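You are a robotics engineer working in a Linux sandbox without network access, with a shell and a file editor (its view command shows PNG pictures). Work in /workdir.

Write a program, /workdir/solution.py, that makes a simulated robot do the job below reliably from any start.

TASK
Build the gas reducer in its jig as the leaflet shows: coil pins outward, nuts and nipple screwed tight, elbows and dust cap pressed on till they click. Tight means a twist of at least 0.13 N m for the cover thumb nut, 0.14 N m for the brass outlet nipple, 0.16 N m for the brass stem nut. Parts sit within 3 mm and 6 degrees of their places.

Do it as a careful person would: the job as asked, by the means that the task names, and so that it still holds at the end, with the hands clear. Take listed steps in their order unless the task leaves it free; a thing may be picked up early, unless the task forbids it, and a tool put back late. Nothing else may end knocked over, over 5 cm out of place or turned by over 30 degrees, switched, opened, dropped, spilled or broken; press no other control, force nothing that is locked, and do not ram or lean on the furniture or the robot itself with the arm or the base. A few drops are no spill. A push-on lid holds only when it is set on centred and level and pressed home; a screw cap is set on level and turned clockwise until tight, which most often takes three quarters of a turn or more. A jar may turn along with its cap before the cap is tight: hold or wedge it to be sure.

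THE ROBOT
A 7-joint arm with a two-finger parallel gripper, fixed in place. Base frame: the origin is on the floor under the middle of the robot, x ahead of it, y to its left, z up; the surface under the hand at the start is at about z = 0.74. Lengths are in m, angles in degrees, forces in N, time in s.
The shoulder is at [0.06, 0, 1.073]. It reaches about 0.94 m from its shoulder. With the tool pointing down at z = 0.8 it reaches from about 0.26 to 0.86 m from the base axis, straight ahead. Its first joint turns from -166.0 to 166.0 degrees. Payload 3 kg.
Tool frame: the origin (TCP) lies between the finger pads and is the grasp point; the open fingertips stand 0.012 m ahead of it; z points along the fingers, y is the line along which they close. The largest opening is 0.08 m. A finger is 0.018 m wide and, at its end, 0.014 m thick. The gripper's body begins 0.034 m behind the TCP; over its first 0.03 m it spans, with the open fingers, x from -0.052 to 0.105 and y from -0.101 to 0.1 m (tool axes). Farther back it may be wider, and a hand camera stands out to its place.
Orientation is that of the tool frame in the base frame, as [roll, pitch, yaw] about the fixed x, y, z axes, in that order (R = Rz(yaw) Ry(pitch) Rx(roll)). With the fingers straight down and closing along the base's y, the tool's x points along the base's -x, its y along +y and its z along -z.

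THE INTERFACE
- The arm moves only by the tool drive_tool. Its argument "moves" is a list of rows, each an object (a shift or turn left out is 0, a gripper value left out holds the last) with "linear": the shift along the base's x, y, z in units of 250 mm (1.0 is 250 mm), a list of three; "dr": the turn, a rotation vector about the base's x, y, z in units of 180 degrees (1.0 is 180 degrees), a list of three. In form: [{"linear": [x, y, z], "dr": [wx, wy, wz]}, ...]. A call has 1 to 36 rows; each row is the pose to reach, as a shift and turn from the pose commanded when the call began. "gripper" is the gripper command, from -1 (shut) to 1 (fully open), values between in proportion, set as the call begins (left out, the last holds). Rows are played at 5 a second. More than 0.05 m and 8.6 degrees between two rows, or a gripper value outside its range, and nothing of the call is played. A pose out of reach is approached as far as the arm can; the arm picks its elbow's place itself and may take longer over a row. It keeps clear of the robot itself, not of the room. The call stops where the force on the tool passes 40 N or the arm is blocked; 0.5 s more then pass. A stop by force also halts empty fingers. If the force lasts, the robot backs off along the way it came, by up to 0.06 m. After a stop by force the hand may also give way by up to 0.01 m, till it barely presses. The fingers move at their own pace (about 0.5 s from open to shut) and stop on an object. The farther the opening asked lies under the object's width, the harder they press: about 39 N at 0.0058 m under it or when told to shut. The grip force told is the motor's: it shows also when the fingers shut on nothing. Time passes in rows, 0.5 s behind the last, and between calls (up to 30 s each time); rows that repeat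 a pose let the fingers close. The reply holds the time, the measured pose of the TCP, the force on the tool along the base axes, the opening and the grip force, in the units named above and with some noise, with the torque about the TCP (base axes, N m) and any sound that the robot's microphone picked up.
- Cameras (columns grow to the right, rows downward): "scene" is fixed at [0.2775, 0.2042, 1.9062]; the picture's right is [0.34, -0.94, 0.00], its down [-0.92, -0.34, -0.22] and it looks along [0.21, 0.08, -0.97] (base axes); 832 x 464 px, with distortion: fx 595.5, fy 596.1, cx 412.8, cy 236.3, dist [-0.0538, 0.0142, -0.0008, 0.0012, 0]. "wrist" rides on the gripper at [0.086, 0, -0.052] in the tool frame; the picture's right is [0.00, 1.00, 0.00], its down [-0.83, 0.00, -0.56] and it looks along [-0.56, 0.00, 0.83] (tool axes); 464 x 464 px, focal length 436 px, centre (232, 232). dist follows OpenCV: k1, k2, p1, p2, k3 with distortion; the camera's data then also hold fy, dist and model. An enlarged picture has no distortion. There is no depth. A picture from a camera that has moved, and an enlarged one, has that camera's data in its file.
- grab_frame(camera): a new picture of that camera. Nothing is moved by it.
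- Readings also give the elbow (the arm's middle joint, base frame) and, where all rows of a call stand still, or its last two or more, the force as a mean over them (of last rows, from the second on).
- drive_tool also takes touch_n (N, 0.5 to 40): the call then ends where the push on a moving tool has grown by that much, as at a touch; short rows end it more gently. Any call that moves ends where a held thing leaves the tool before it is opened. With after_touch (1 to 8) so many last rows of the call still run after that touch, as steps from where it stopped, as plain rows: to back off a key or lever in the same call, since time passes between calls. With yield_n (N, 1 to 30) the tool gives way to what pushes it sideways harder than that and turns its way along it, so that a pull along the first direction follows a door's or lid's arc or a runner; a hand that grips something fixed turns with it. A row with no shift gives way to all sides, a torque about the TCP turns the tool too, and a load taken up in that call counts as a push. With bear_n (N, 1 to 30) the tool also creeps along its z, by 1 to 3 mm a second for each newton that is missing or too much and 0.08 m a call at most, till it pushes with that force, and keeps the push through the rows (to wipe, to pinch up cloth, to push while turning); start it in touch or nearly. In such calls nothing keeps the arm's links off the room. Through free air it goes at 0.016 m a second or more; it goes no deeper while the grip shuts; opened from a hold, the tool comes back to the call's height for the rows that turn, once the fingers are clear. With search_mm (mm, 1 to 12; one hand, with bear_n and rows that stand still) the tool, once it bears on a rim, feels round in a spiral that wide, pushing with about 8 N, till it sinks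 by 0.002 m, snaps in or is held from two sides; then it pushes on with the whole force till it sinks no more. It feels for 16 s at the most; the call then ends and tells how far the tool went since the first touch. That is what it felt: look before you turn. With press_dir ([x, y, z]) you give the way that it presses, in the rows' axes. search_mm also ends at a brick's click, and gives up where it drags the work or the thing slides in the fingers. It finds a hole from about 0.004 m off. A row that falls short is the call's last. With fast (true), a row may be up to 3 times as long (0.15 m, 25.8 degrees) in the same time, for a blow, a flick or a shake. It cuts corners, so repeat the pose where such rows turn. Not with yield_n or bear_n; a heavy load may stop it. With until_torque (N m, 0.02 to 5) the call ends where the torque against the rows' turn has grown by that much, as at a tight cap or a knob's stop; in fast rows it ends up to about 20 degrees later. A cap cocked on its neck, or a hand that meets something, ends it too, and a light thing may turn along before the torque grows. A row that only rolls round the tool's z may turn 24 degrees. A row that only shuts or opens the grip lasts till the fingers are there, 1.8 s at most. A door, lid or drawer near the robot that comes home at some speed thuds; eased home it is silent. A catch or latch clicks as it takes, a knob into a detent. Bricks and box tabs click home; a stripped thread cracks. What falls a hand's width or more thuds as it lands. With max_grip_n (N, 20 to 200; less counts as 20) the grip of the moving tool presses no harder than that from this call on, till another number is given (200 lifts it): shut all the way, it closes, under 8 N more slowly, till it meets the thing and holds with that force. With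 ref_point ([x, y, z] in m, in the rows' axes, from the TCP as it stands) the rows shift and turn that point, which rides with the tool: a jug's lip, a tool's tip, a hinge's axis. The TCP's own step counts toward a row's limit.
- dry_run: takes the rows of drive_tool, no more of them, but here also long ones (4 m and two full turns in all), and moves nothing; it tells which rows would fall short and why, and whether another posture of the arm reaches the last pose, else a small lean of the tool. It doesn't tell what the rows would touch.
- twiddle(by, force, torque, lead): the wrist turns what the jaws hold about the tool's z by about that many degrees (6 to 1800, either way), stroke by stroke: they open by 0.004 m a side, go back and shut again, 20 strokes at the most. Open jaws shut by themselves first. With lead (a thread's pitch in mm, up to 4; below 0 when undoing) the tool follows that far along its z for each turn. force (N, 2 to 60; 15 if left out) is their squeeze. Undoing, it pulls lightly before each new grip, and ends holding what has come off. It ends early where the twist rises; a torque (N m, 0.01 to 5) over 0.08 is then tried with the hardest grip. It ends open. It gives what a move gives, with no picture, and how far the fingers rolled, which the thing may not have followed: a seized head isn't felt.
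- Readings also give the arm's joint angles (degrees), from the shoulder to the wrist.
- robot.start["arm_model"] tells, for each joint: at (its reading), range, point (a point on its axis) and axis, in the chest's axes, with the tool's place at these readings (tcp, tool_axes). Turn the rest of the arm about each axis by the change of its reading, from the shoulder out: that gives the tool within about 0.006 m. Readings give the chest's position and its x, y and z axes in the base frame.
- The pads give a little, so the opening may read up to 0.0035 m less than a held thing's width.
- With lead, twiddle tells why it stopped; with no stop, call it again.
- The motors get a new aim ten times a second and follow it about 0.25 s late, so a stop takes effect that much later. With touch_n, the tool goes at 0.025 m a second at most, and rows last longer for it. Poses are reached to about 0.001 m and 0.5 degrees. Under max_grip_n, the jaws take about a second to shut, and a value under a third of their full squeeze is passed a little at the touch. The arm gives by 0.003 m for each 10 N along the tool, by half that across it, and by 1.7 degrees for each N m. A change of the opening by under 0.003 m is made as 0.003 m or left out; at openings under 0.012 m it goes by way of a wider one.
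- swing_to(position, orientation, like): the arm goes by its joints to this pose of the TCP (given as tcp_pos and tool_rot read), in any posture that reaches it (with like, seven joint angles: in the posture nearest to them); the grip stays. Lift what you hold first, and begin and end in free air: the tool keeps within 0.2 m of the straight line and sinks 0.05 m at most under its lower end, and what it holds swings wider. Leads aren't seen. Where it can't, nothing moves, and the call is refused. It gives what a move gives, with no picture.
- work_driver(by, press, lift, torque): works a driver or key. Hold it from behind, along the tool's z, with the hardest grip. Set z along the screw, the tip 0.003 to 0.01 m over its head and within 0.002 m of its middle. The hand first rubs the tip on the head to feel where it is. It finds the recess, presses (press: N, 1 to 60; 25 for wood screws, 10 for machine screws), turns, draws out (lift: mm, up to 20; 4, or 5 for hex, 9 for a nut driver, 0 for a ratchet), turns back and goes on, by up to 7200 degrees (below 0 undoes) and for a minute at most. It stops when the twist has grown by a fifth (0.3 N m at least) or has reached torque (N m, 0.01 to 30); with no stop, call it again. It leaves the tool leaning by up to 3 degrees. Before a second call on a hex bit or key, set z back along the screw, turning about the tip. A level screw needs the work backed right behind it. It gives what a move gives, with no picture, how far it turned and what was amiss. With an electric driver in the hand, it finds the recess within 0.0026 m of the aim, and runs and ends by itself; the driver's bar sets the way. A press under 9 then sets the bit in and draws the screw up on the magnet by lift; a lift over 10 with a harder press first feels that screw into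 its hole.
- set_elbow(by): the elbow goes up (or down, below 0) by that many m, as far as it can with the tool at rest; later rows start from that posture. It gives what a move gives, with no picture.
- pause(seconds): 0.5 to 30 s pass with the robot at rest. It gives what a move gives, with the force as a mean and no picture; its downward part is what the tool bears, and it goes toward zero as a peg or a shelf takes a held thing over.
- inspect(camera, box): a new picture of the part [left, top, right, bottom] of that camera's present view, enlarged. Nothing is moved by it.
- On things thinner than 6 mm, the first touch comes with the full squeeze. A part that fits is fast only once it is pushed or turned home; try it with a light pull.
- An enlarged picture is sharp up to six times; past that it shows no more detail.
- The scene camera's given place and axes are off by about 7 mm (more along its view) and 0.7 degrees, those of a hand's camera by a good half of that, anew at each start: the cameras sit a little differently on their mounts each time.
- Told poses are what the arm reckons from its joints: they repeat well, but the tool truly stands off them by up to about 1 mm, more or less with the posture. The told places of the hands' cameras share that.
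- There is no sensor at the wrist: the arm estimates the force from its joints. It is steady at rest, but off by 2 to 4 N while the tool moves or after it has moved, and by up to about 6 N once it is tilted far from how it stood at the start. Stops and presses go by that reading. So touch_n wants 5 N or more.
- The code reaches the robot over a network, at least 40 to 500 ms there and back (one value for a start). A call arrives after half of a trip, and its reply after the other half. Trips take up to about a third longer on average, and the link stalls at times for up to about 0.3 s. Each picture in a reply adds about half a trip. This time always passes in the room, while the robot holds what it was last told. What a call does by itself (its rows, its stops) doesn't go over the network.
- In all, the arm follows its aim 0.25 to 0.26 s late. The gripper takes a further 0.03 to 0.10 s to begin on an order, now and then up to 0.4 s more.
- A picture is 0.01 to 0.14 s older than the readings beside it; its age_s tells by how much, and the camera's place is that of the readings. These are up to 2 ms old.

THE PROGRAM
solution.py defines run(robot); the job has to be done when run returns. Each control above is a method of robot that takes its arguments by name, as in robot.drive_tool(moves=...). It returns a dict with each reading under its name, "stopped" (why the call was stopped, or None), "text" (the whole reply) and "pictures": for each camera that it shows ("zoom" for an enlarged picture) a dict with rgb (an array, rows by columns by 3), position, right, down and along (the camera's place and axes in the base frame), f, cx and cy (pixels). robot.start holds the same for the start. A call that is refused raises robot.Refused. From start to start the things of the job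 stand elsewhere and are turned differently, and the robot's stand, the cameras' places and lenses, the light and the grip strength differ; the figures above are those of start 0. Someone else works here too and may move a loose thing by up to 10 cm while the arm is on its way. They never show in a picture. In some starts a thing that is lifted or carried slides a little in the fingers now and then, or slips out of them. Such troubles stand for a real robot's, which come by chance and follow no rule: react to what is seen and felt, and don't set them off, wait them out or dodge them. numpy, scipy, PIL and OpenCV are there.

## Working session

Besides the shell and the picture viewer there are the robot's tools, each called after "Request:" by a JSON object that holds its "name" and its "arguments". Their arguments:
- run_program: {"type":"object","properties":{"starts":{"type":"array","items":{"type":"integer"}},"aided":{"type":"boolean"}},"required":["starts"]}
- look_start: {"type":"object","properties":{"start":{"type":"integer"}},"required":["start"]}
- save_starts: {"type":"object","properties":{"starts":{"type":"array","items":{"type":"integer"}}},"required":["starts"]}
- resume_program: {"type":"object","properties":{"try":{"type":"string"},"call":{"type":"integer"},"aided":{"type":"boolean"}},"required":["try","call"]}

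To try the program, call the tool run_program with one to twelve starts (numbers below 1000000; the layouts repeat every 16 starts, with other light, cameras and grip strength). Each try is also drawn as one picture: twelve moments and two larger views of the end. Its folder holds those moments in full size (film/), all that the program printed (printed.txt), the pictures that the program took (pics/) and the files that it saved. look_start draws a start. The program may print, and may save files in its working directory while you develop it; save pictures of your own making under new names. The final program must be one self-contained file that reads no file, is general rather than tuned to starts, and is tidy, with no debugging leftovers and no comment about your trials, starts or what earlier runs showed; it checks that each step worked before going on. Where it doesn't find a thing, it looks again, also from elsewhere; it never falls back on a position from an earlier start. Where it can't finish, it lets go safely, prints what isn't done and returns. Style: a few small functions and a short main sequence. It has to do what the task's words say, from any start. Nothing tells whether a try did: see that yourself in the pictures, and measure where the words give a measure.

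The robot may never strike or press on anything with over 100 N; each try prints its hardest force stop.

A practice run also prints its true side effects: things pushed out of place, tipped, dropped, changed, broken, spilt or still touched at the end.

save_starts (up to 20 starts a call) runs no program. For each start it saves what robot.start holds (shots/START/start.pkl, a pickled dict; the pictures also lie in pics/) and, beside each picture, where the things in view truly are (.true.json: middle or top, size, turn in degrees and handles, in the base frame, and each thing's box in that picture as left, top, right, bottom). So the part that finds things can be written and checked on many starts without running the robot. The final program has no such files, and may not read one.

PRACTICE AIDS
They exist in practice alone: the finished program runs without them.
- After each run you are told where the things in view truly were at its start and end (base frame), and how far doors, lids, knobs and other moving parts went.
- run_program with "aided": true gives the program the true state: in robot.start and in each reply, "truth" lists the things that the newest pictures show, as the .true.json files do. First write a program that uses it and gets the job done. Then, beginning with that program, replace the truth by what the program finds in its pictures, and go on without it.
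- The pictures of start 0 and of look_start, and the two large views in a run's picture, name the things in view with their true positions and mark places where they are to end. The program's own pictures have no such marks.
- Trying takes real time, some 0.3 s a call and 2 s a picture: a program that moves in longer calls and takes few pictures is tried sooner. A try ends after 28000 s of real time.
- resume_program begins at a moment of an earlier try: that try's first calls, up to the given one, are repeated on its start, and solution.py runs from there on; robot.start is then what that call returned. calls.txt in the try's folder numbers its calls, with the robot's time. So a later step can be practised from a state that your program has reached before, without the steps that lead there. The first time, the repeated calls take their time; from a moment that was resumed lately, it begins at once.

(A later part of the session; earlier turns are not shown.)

View /workdir/pics/p1.png

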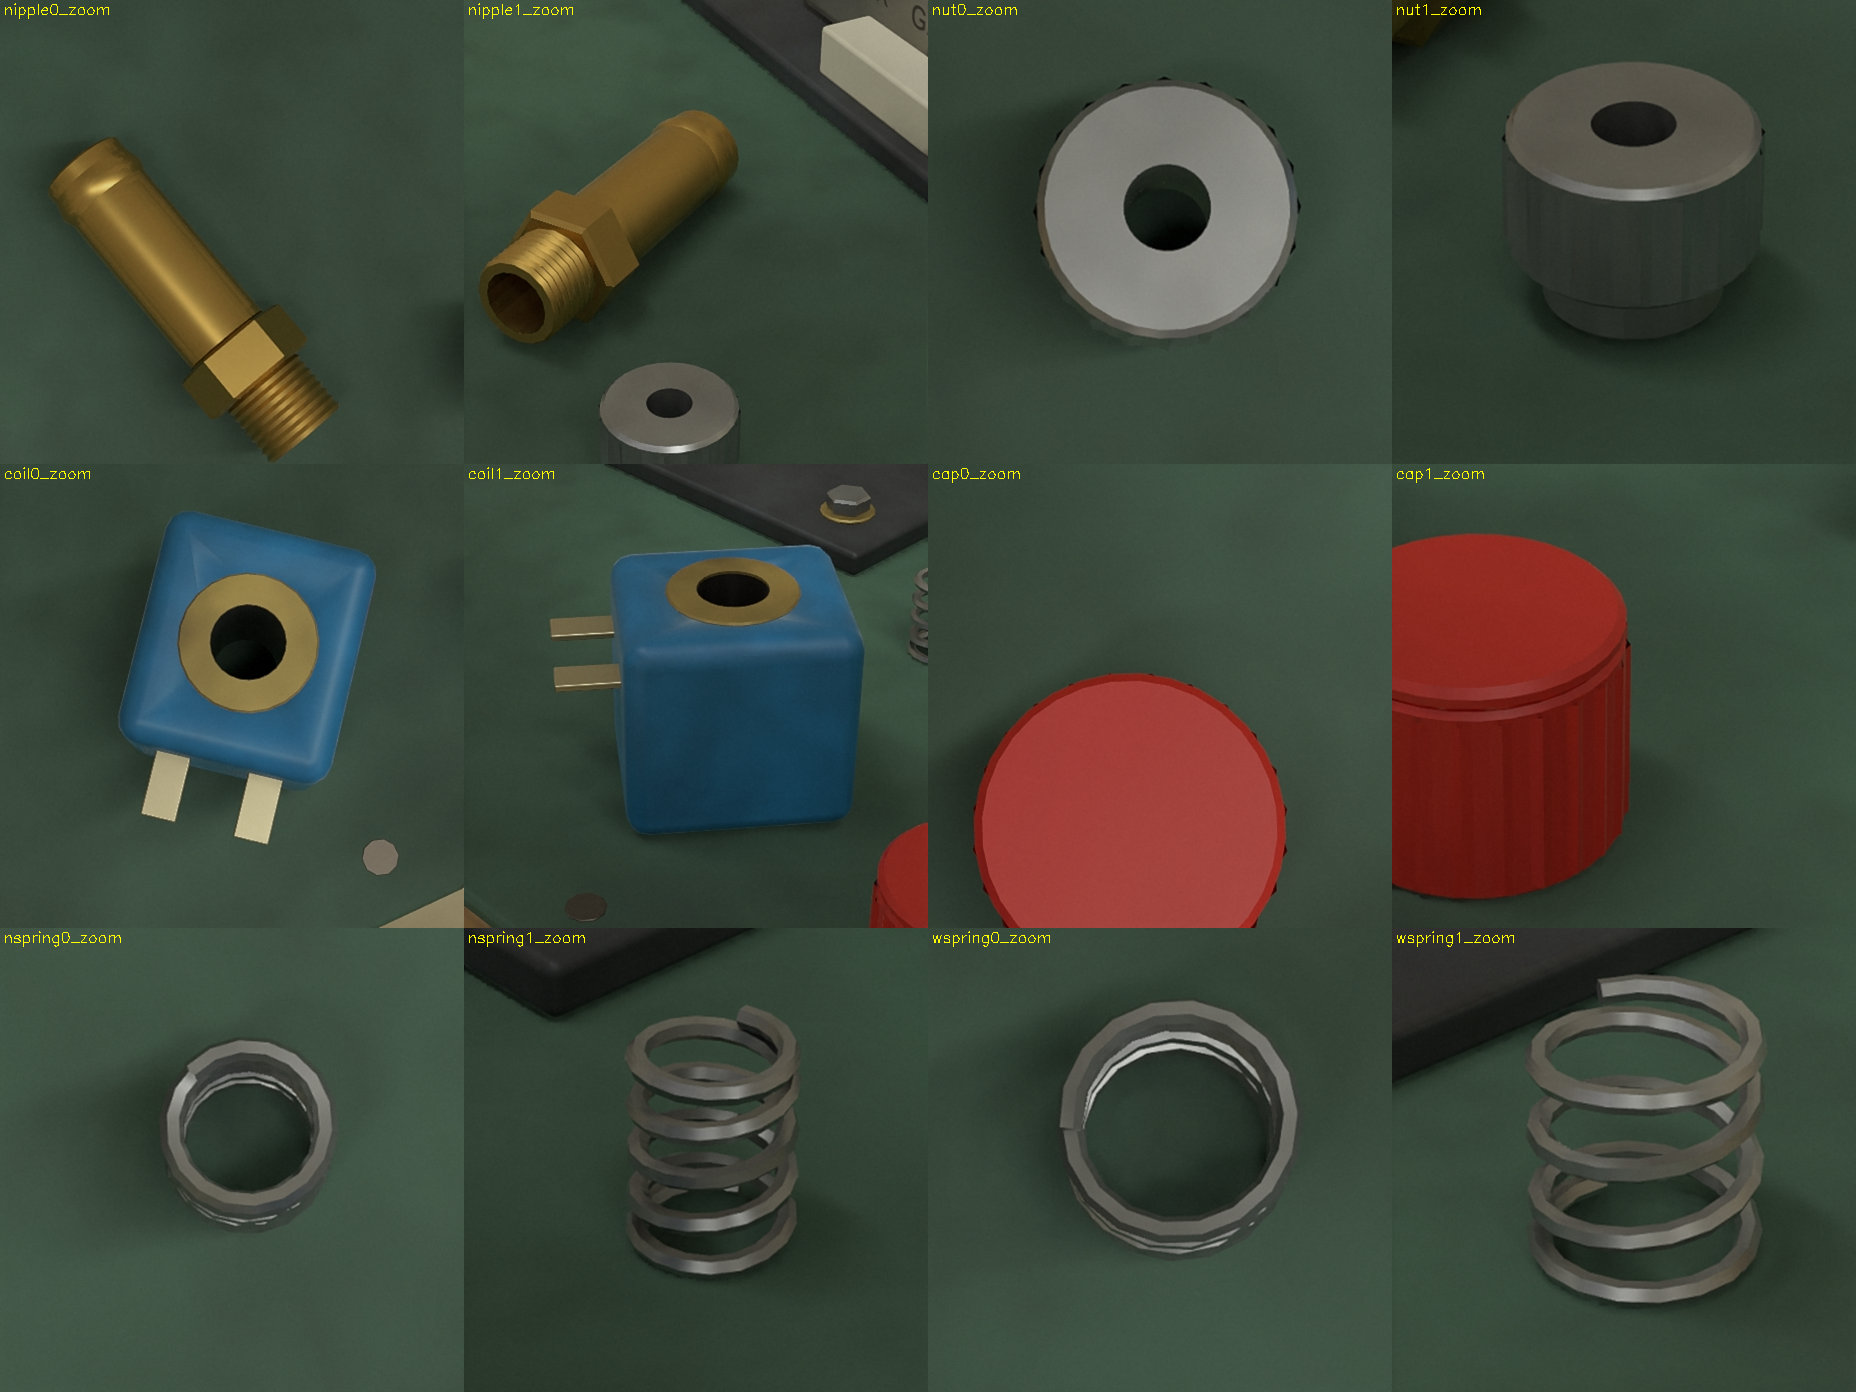

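View /workdir/pics/p2.png

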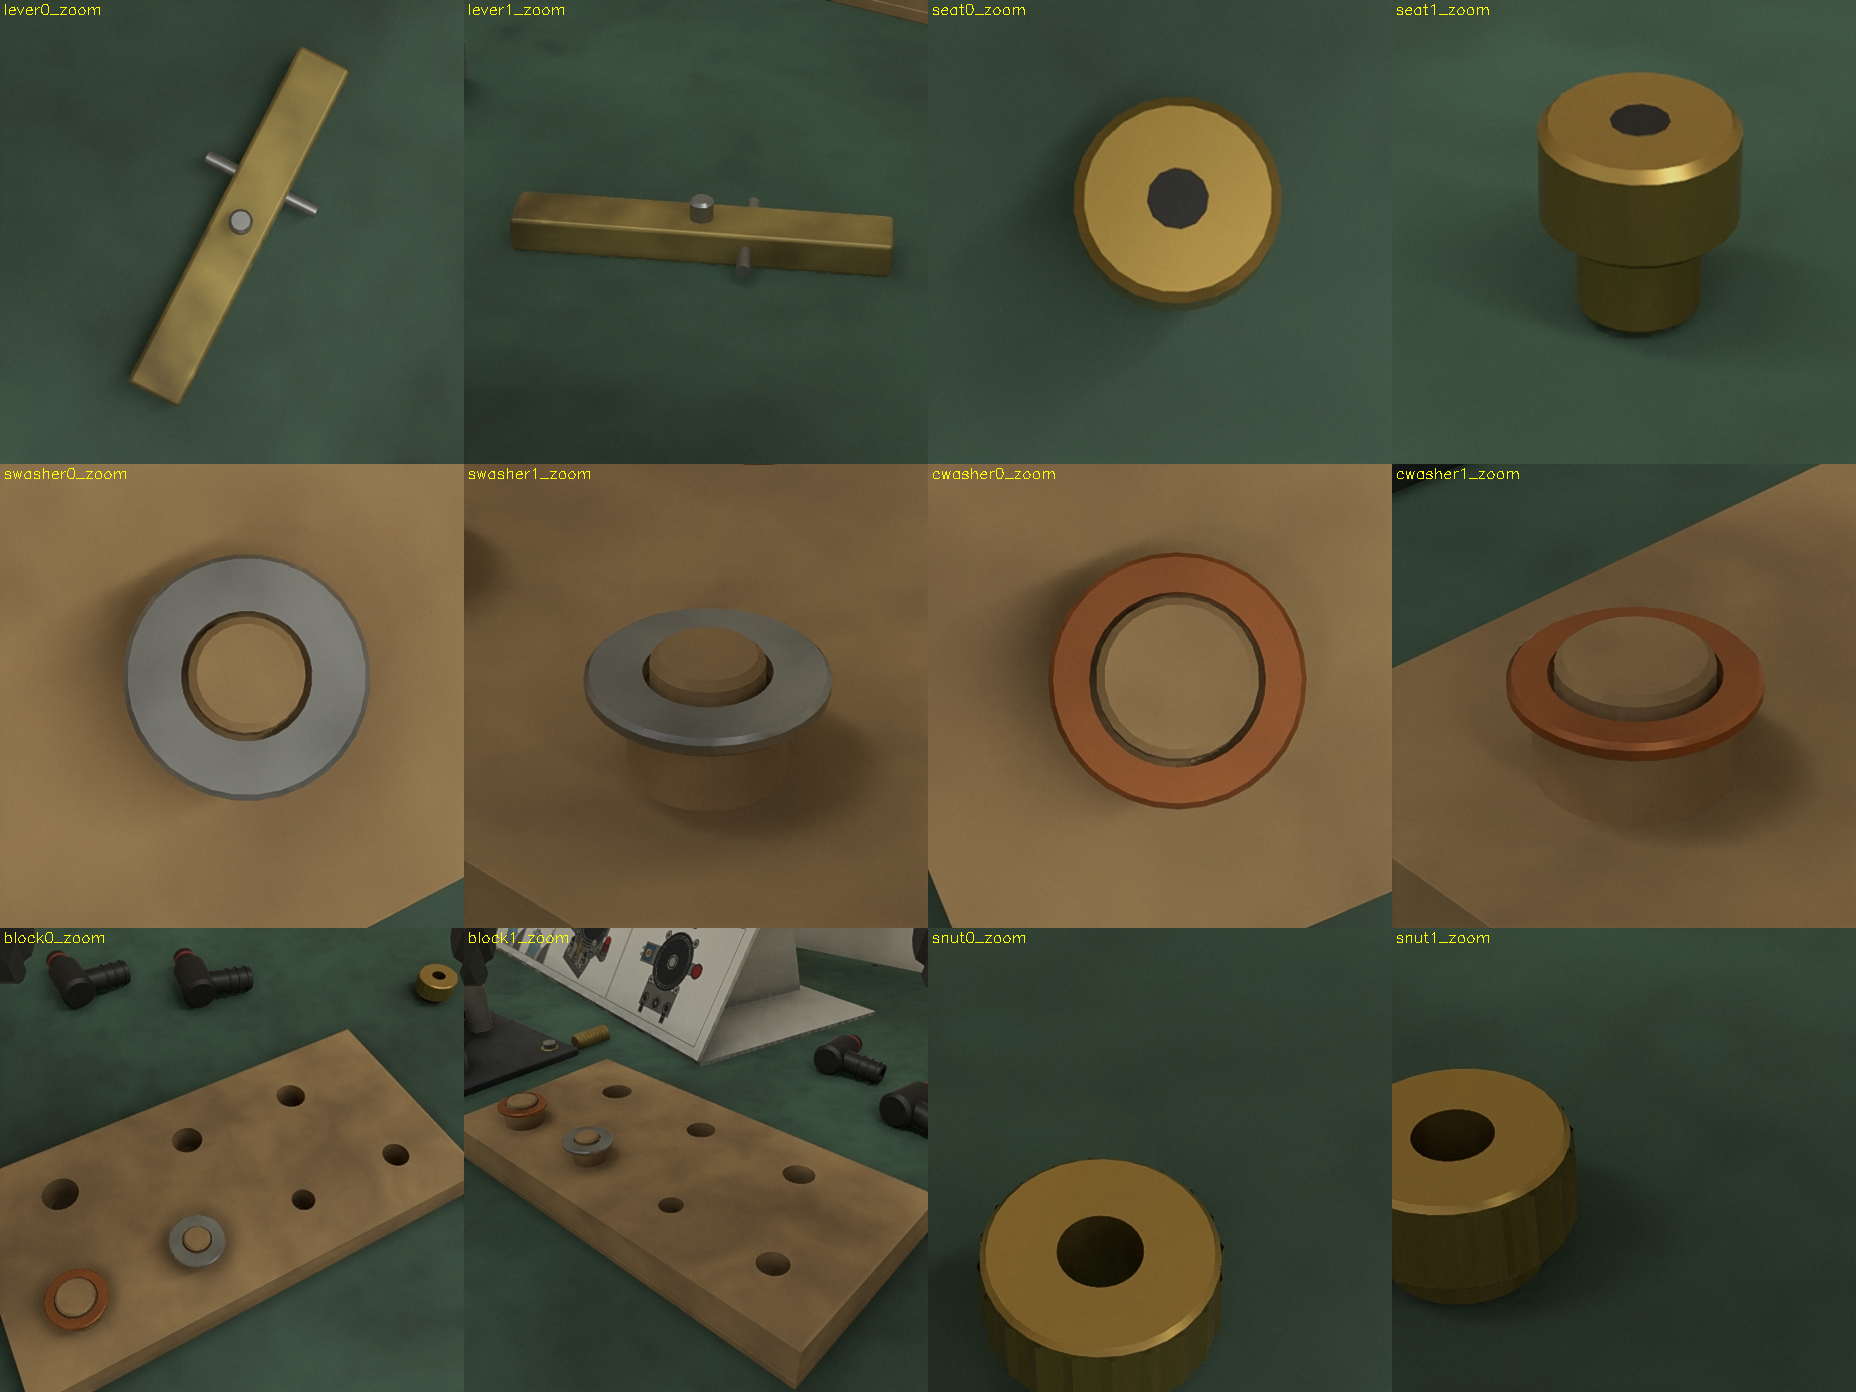

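View /workdir/runs/004_start0/j0.png

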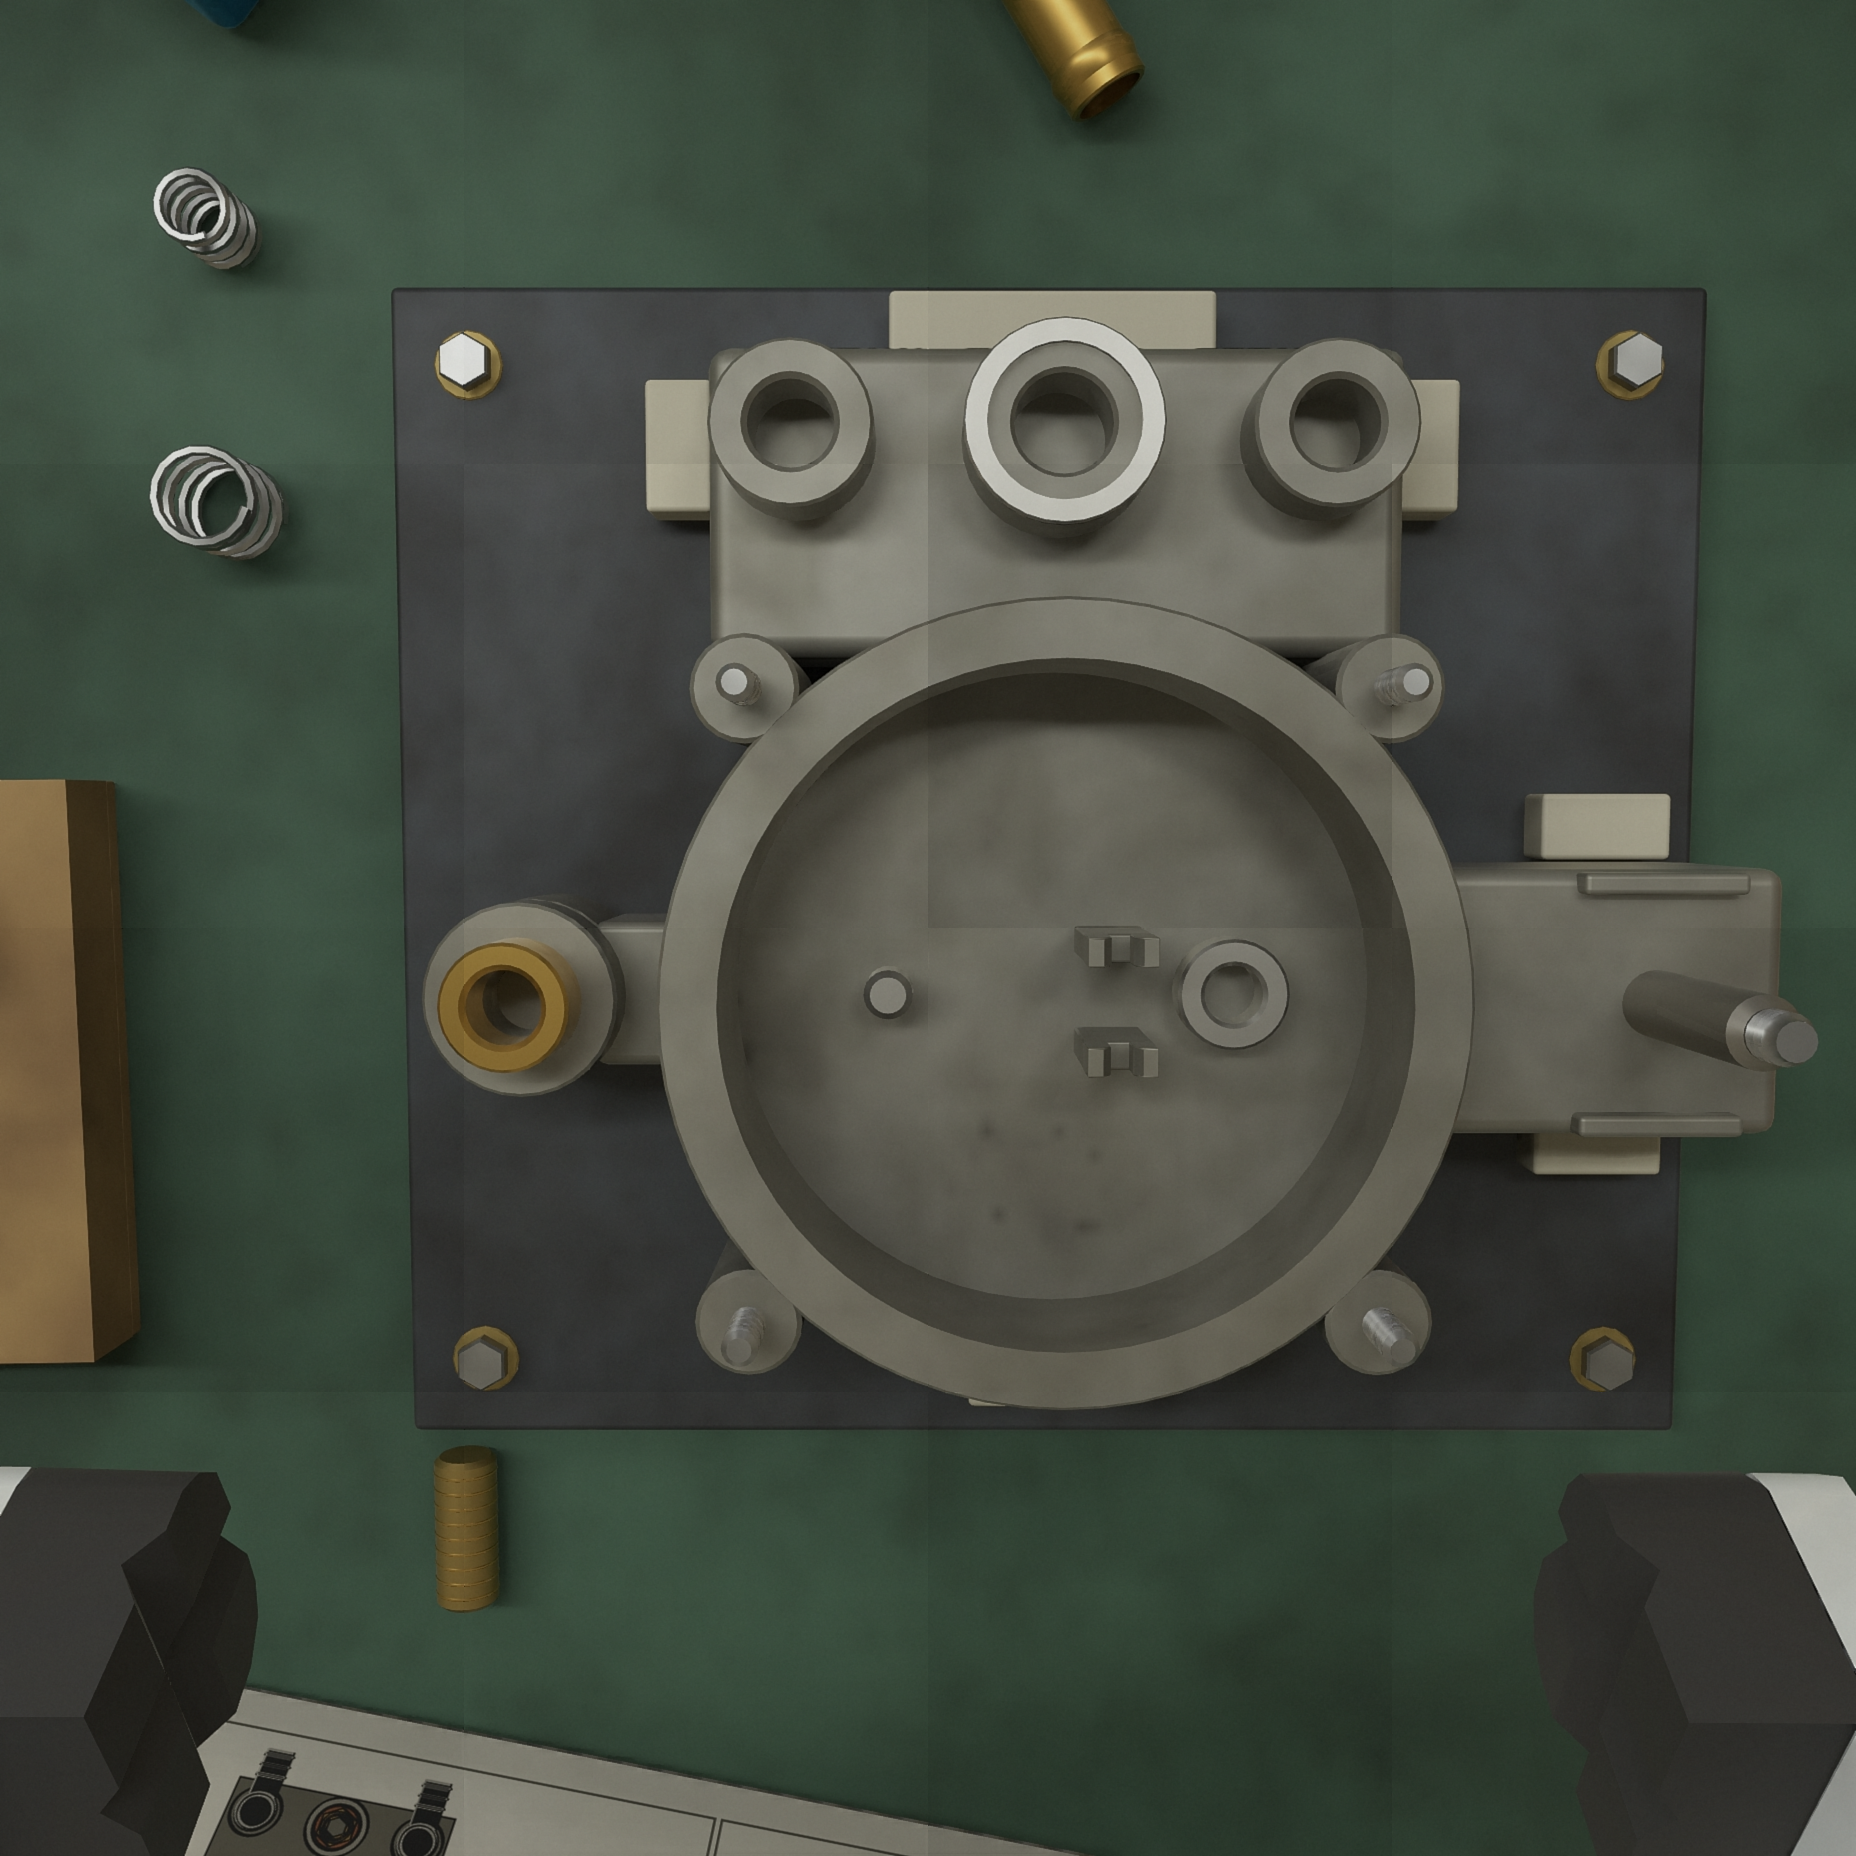

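```bash
cd /workdir; cut -c1-170 runs/008_start0/printed.txt | head -50; python3 - <<'E'
import pickle
s=pickle.load(open('shots/0/start.pkl','rb'))
print({k:(v if k not in('pictures','text') else '..') for k,v in s.items()})
print({k:(v if k!='rgb' else v.shape) for k,v in s['pictures']['scene'].items()})
E
```

```text
go None 4.4 [0.6203, -0.0002, 0.8007] [180.0, 0.0, 180.0] [-1.0, -0.2, 0.7] None 0.0799 0.1 [28.4, 32.2, -26.6, 123.0, 28.0, 30.6, -19.2]
p None 5.5 [0.62, 0.0, 0.8004] [180.0, 0.1, 180.0] [-0.9, -0.4, 0.6] [-0.93, -0.37, 0.58] 0.0799 0.0 [28.4, 32.2, -26.6, 123.1, 28.1, 30.5, -19.3]
p None 6.5 [0.62, 0.0001, 0.8004] [180.0, 0.1, 180.0] [-0.9, -0.3, 0.6] [-0.91, -0.36, 0.59] 0.0799 0.0 [28.4, 32.2, -26.6, 123.1, 28.1, 30.5, -19.3]
p None 7.6 [0.62, 0.0001, 0.8004] [180.0, 0.1, 180.0] [-0.9, -0.4, 0.6] [-0.91, -0.36, 0.58] 0.0799 0.0 [28.4, 32.2, -26.6, 123.1, 28.1, 30.5, -19.3]
fix None 8.3 [0.62, 0.0001, 0.8004] [180.0, 0.1, 180.0] [-0.9, -0.3, 0.6] None 0.0799 0.0 [28.4, 32.2, -26.6, 123.1, 28.1, 30.5, -19.3]
p None 9.4 [0.62, 0.0001, 0.8004] [180.0, 0.1, 180.0] [-0.9, -0.3, 0.6] [-0.9, -0.35, 0.58] 0.0799 0.1 [28.4, 32.2, -26.6, 123.1, 28.1, 30.5, -19.3]
fix None 10.1 [0.6201, 0.0003, 0.7994] [180.0, 0.1, 180.0] [-1.1, -0.7, 0.7] None 0.0799 0.1 [28.3, 32.3, -26.5, 123.1, 28.1, 30.4, -19.3]
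p None 11.2 [0.6201, 0.0003, 0.7995] [180.0, 0.1, 180.0] [-1.1, -0.7, 0.7] [-1.14, -0.69, 0.67] 0.0799 0.1 [28.3, 32.3, -26.5, 123.1, 28.1, 30.4, -19.3]
fix None 11.9 [0.6201, 0.0003, 0.7994] [180.0, 0.1, 180.0] [-1.2, -0.7, 0.7] None 0.0799 0.1 [28.3, 32.3, -26.5, 123.1, 28.1, 30.4, -19.3]
p None 13.0 [0.6201, 0.0003, 0.7994] [180.0, 0.1, 180.0] [-1.2, -0.7, 0.6] [-1.17, -0.68, 0.65] 0.0799 0.0 [28.3, 32.3, -26.5, 123.1, 28.1, 30.4, -19.3]
[0.0002, 0, 0] None 14.1 [0.6201, 0.0003, 0.7995] [180.0, 0.1, 180.0] [-1.2, -0.7, 0.7] [-1.17, -0.7, 0.65] 0.0799 0.1 [28.3, 32.3, -26.5, 123.1, 28.1, 30.4, -19.3]
[0.0002, 0, 0] None 15.3 [0.6201, 0.0003, 0.7994] [180.0, 0.1, 180.0] [-1.1, -0.6, 0.6] [-1.15, -0.7, 0.65] 0.0799 0.1 [28.3, 32.3, -26.5, 123.1, 28.1, 30.4, -19.3]
[-0.0002, 0, 0] None 16.4 [0.6201, 0.0003, 0.7994] [180.0, 0.1, 180.0] [-1.1, -0.7, 0.7] [-1.16, -0.7, 0.66] 0.0799 0.0 [28.3, 32.3, -26.5, 123.1, 28.1, 30.4, -19.3]
[-0.0002, 0, 0] None 17.6 [0.6201, 0.0003, 0.7995] [180.0, 0.1, 180.0] [-1.2, -0.7, 0.6] [-1.15, -0.7, 0.66] 0.0799 0.0 [28.3, 32.3, -26.5, 123.1, 28.1, 30.4, -19.3]
[0, 0.0005, 0] None 18.7 [0.6201, 0.0003, 0.7994] [180.0, 0.1, 180.0] [-1.2, -0.7, 0.6] [-1.15, -0.68, 0.66] 0.0799 0.0 [28.3, 32.3, -26.5, 123.1, 28.1, 30.4, -19.3]
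[0, -0.0005, 0] None 19.9 [0.6201, 0.0003, 0.7994] [180.0, 0.1, 180.0] [-1.2, -0.7, 0.6] [-1.16, -0.68, 0.66] 0.0799 0.1 [28.3, 32.3, -26.5, 123.1, 28.1, 30.4, -19.3]
dn None 21.0 [0.62, 0.0001, 0.7958] [180.0, 0.1, 180.0] [-1.1, -1.2, -0.1] None 0.0799 0.0 [28.0, 32.8, -26.1, 122.9, 28.5, 30.0, -19.5]
dn None 22.1 [0.6201, -0.0001, 0.79] [180.0, 0.0, 180.0] [-0.3, -0.8, 0.2] None 0.0799 0.0 [27.5, 33.5, -25.5, 122.7, 28.9, 29.5, -19.9]
dn None 23.3 [0.62, -0.0001, 0.7848] [180.0, 0.1, 180.0] [-0.2, -0.8, -1.3] None 0.0799 0.0 [27.1, 34.2, -25.0, 122.5, 29.4, 29.0, -20.2]
dn None 24.4 [0.62, -0.0003, 0.7806] [180.0, 0.1, 180.0] [-0.1, 0.2, -0.2] None 0.0799 0.1 [26.8, 34.7, -24.6, 122.3, 29.7, 28.6, -20.5]
dn None 25.6 [0.6199, 0.0, 0.7748] [180.0, 0.0, 180.0] [0.1, -1.7, 0.2] None 0.0799 0.0 [26.3, 35.5, -24.0, 122.1, 30.1, 28.1, -20.8]
dn None 26.7 [0.6196, 0.0002, 0.7702] [180.0, 0.0, 180.0] [-0.6, -2.3, -0.1] None 0.0799 0.1 [26.0, 36.1, -23.6, 121.9, 30.5, 27.7, -21.0]
touch stopped in row 12: the force on the tool changed by as much as was asked; the commanded pose now lies on the row's line, as far along as the tool got 29.8 [0.6204, 
time: 29.8
tcp_pos: [0.6204, 0.0001, 0.7527]
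tool_rot: [180.0, -0.1, 180.0]
contact_force: [-0.6, -1.3, 0.4]
wrist_torque: [0.19, -0.05, -0.06]
finger_gap: 0.0202
gripper_force: 0.0
joint angles: [24.6, 38.5, -21.9, 120.7, 31.5, 26.5, -21.7]
elbow: [0.306, 0.0791, 1.2732]
joints allow a turn about the tool's z of: [160.0, -250.0]
chest position: [0.0001, -0.0001, 1.0729]
chest axes: [[1.0, 0.0, 0.0], [0.0, 1.0, 0.0], [0.0, 0.0, 1.0]]
stopped in row 12: the force on the tool changed by as much as was asked; the commanded pose now lies on the row's line, as far along as the tool got
p None 30.8 [0.6204, 0.0001, 0.7527] [180.0, -0.1, 180.0] [-0.6, -1.3, 0.2] [-0.56, -1.28, 0.28] 0.0202 0.0 [24.6, 38.5, -22.0, 120.7, 31.4, 26.5, -21.6]
up None 31.6 [0.6202, 0.0002, 0.758] [180.0, -0.1, -179.9] [0.0, -0.7, -0.4] None 0.0202 0.1 [25.0, 37.8, -22.4, 121.0, 31.0, 26.9, -21.3]
touch stopped in row 15: the force on the tool changed by as much as was asked; the commanded pose now lies on the row's line, as far along as the tool got 35.1 [0.6204, 
up None 35.9 [0.6202, -0.0002, 0.7577] [-180.0, -0.2, -179.9] [-0.2, -1.2, 0.0] None 0.0202 0.0 [24.9, 37.8, -22.3, 121.0, 30.9, 26.9, -21.3]
touch stopped in row 3: the force on the tool changed by as much as was asked; the commanded pose now lies on the row's line, as far along as the tool got 37.2 [0.6204, 0
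up None 37.9 [0.6193, -0.0003, 0.7545] [-180.0, -0.1, -179.9] [0.3, -1.0, -1.1] None 0.0202 0.1 [24.6, 38.0, -21.9, 121.1, 31.0, 26.5, -21.4]
bear stopped in row 2: the force on the tool passed its limit at 40 N (the readings are from after the stop); the commanded pose is now the measured one 38.8 [0.6193, 0.0
time: 38.8
tcp_pos: [0.6193, 0.0002, 0.7529]
tool_rot: [-180.0, -0.1, -179.9]
contact_force: [-0.9, -0.3, -1.6]
mean force: [-1.4, -0.79, 3.78]
wrist_torque: [0.14, -0.14, 0.0]
finger_gap: 0.0202
{'stopped': None, 'text': '..', 'time': 0.0, 'tcp_pos': [0.2175, 0.3262, 1.022], 'tool_rot': [179.9, 0.0, 180.0], 'contact_force': [0.0, 0.0, 0.0], 'wrist_torque': [0.0, 0.0, 0.0], 'finger_gap': 0.0799, 'gripper_force': 0.0, 'joint angles': [63.2, -29.6, 1.0, 155.7, 0.7, 53.8, 63.7], 'elbow': [0.021, -0.0749, 1.3879], 'chest position': [0.0001, -0.0001, 1.0729], 'chest axes': [[1.0, 0.0004, 0.0], [-0.0004, 1.0, 0.0], [0.0, 0.0, 1.0]], 'pictures': '..', 'arm_model': {'at': [63.17, -29.64, 1.04, 155.74, 0.66, 53.83, 63.68], 'range': [[-164.0, 164.0], [-99.0, 99.0], [-164.0, 164.0], [6.0, 174.0], [-164.0, 164.0], [-33.0, 179.0], [-209.0, 119.0]], 'point': [[0.06, 0.0, 0.0], [0.06, 0.0, 0.0], [-0.0105, -0.1395, 0.2747], [0.0205, -0.0748, 0.3154], [0.1787, 0.2473, 0.1558], [0.1787, 0.2473, 0.1558], [0.2177, 0.3263, 0.0489]], 'axis': [[0.0, 0.0, 1.0], [-0.8924, 0.4513, 0.0], [-0.2232, -0.4413, 0.8692], [-0.8994, 0.4371, -0.009], [0.358, 0.7243, -0.5893], [-0.8964, 0.4432, 0.0003], [0.0003, 0.0011, -1.0]], 'slides': [False, False, False, False, False, False, False], 'tcp': [0.2177, 0.3264, -0.0511], 'tool_axes': [[-1.0, -0.0002, -0.0003], [-0.0002, 1.0, 0.0011], [0.0003, 0.0011, -1.0]]}}
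{'position': array([0.2775, 0.2042, 1.9062]), 'right': array([ 0.3445, -0.9388,  0.    ]), 'down': array([-0.9153, -0.3359, -0.2222]), 'along': array([ 0.2086,  0.0765, -0.975 ]), 'f': 595.5, 'cx': 412.8, 'cy': 236.3, 'fy': 596.1, 'dist': array([-0.0538,  0.0142, -0.0008,  0.0012,  0.    ]), 'model': 'radial', 'age_s': 0.081, 'rgb': (464, 832, 3)}
```

```bash
cd /workdir; python3 - <<'E'
import pickle,glob,numpy as np
for k in range(16):
    s=pickle.load(open(f'shots/{k}/start.pkl','rb')); w=s['pictures']['wrist']; c=s['pictures']['scene']
    print(k,s['tcp_pos'],s['tool_rot'],w['rgb'].shape,w['f'],w['cx'],w['cy'],w.get('dist'),s['arm_model']['point'][0],s['chest position'],np.round(c['position'],2),c['rgb'].shape,c['f'])
E
cat runs/005_start0/calls.txt | head -5; cat runs/005_start0/pics/$(ls runs/005_start0/pics | grep json | sed -n 3p)
```

```text
0 [0.2175, 0.3262, 1.022] [179.9, 0.0, 180.0] (464, 464, 3) 436.2 232.0 232.0 None [0.06, 0.0, 0.0] [0.0001, -0.0001, 1.0729] [0.28 0.2  1.91] (464, 832, 3) 595.5
1 [0.4932, -0.1552, 1.0569] [-179.9, 0.0, -180.0] (464, 464, 3) 436.2 232.0 232.0 None [0.06, 0.0, 0.0] [-0.0001, -0.0001, 1.073] [ 0.17 -0.    1.93] (464, 832, 3) 595.5
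2 [0.5262, 0.0733, 1.0886] [180.0, 0.0, -179.9] (464, 464, 3) 436.2 232.0 232.0 None [0.06, 0.0, 0.0] [-0.0, 0.0001, 1.0729] [0.01 0.28 1.9 ] (464, 832, 3) 595.5
3 [0.1827, 0.4118, 1.0206] [-180.0, 0.0, -180.0] (464, 464, 3) 436.2 232.0 232.0 None [0.06, 0.0, 0.0] [-0.0, 0.0, 1.073] [ 0.53 -0.43  1.48] (464, 832, 3) 504.2
4 [0.3442, 0.4418, 1.0831] [180.0, 0.0, 180.0] (464, 464, 3) 436.2 232.0 232.0 None [0.06, 0.0, 0.0] [0.0001, 0.0001, 1.0731] [0.22 0.08 1.9 ] (464, 832, 3) 595.5
5 [0.3067, 0.4683, 1.1038] [180.0, 0.0, -179.9] (464, 464, 3) 436.2 232.0 232.0 None [0.06, 0.0, 0.0] [-0.0, -0.0001, 1.0729] [0.31 0.03 1.87] (464, 832, 3) 501.2
6 [0.3515, 0.3343, 1.0615] [-180.0, 0.0, 180.0] (464, 464, 3) 436.2 232.0 232.0 None [0.06, 0.0, 0.0] [0.0, -0.0, 1.073] [ 0.72 -0.45  1.46] (464, 832, 3) 522.1
7 [0.2424, -0.3911, 1.0538] [180.0, 0.0, 180.0] (464, 464, 3) 436.2 232.0 232.0 None [0.06, 0.0, 0.0] [0.0, 0.0001, 1.0732] [ 0.27 -0.06  1.89] (464, 832, 3) 595.5
8 [0.4225, 0.2386, 1.011] [180.0, 0.0, -180.0] (464, 464, 3) 436.2 232.0 232.0 None [0.06, 0.0, 0.0] [-0.0002, 0.0, 1.0729] [0.2  0.04 1.9 ] (464, 832, 3) 523.7
9 [0.1699, 0.337, 1.0256] [180.0, 0.0, 180.0] (464, 464, 3) 436.2 232.0 232.0 None [0.06, 0.0, 0.0] [0.0, 0.0001, 1.0731] [0.1  0.21 1.87] (464, 832, 3) 595.5
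10 [0.3703, 0.1697, 1.0359] [-179.9, -0.1, -179.7] (464, 464, 3) 436.2 232.0 232.0 None [0.06, 0.0, 0.0] [-0.0001, -0.0001, 1.0732] [-0.41  0.45  1.54] (464, 832, 3) 531.5
11 [0.4097, 0.2803, 0.9944] [180.0, 0.1, 180.0] (464, 464, 3) 436.2 232.0 232.0 None [0.06, 0.0, 0.0] [-0.0002, 0.0001, 1.073] [ 0.57 -0.58  1.42] (464, 832, 3) 553.5
12 [0.1317, 0.3585, 1.0961] [180.0, 0.0, -180.0] (464, 464, 3) 436.2 232.0 232.0 None [0.06, 0.0, 0.0] [0.0001, -0.0, 1.073] [0.31 0.08 1.9 ] (464, 832, 3) 595.5
13 [0.3761, 0.3067, 1.045] [180.0, 0.0, -180.0] (464, 464, 3) 436.2 232.0 232.0 None [0.06, 0.0, 0.0] [-0.0, 0.0, 1.0731] [0.21 0.11 1.82] (464, 832, 3) 595.5
14 [0.3744, 0.3072, 1.0046] [-179.9, -0.1, 180.0] (464, 464, 3) 436.2 232.0 232.0 None [0.06, 0.0, 0.0] [-0.0001, -0.0002, 1.073] [ 0.73 -0.93  1.61] (464, 832, 3) 595.5
15 [0.4086, 0.2978, 0.9946] [179.9, 0.0, -180.0] (464, 464, 3) 436.2 232.0 232.0 None [0.06, 0.0, 0.0] [0.0, 0.0, 1.0731] [ 0.74 -0.81  1.63] (464, 832, 3) 595.5
1 1.9 s drive_tool
2 3.0 s pause
3 3.1 s grab_frame
4 3.2 s inspect
5 6.0 s drive_tool
{"position": [0.3571, 0.2699, 0.9921], "right": [-0.6067, 0.795, 0.0039], "down": [0.7907, 0.6028, 0.1064], "along": [0.0822, 0.0676, -0.9943], "f": 436.2, "cx": 232.0, "cy": 232.0, "age_s": 0.04}
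```

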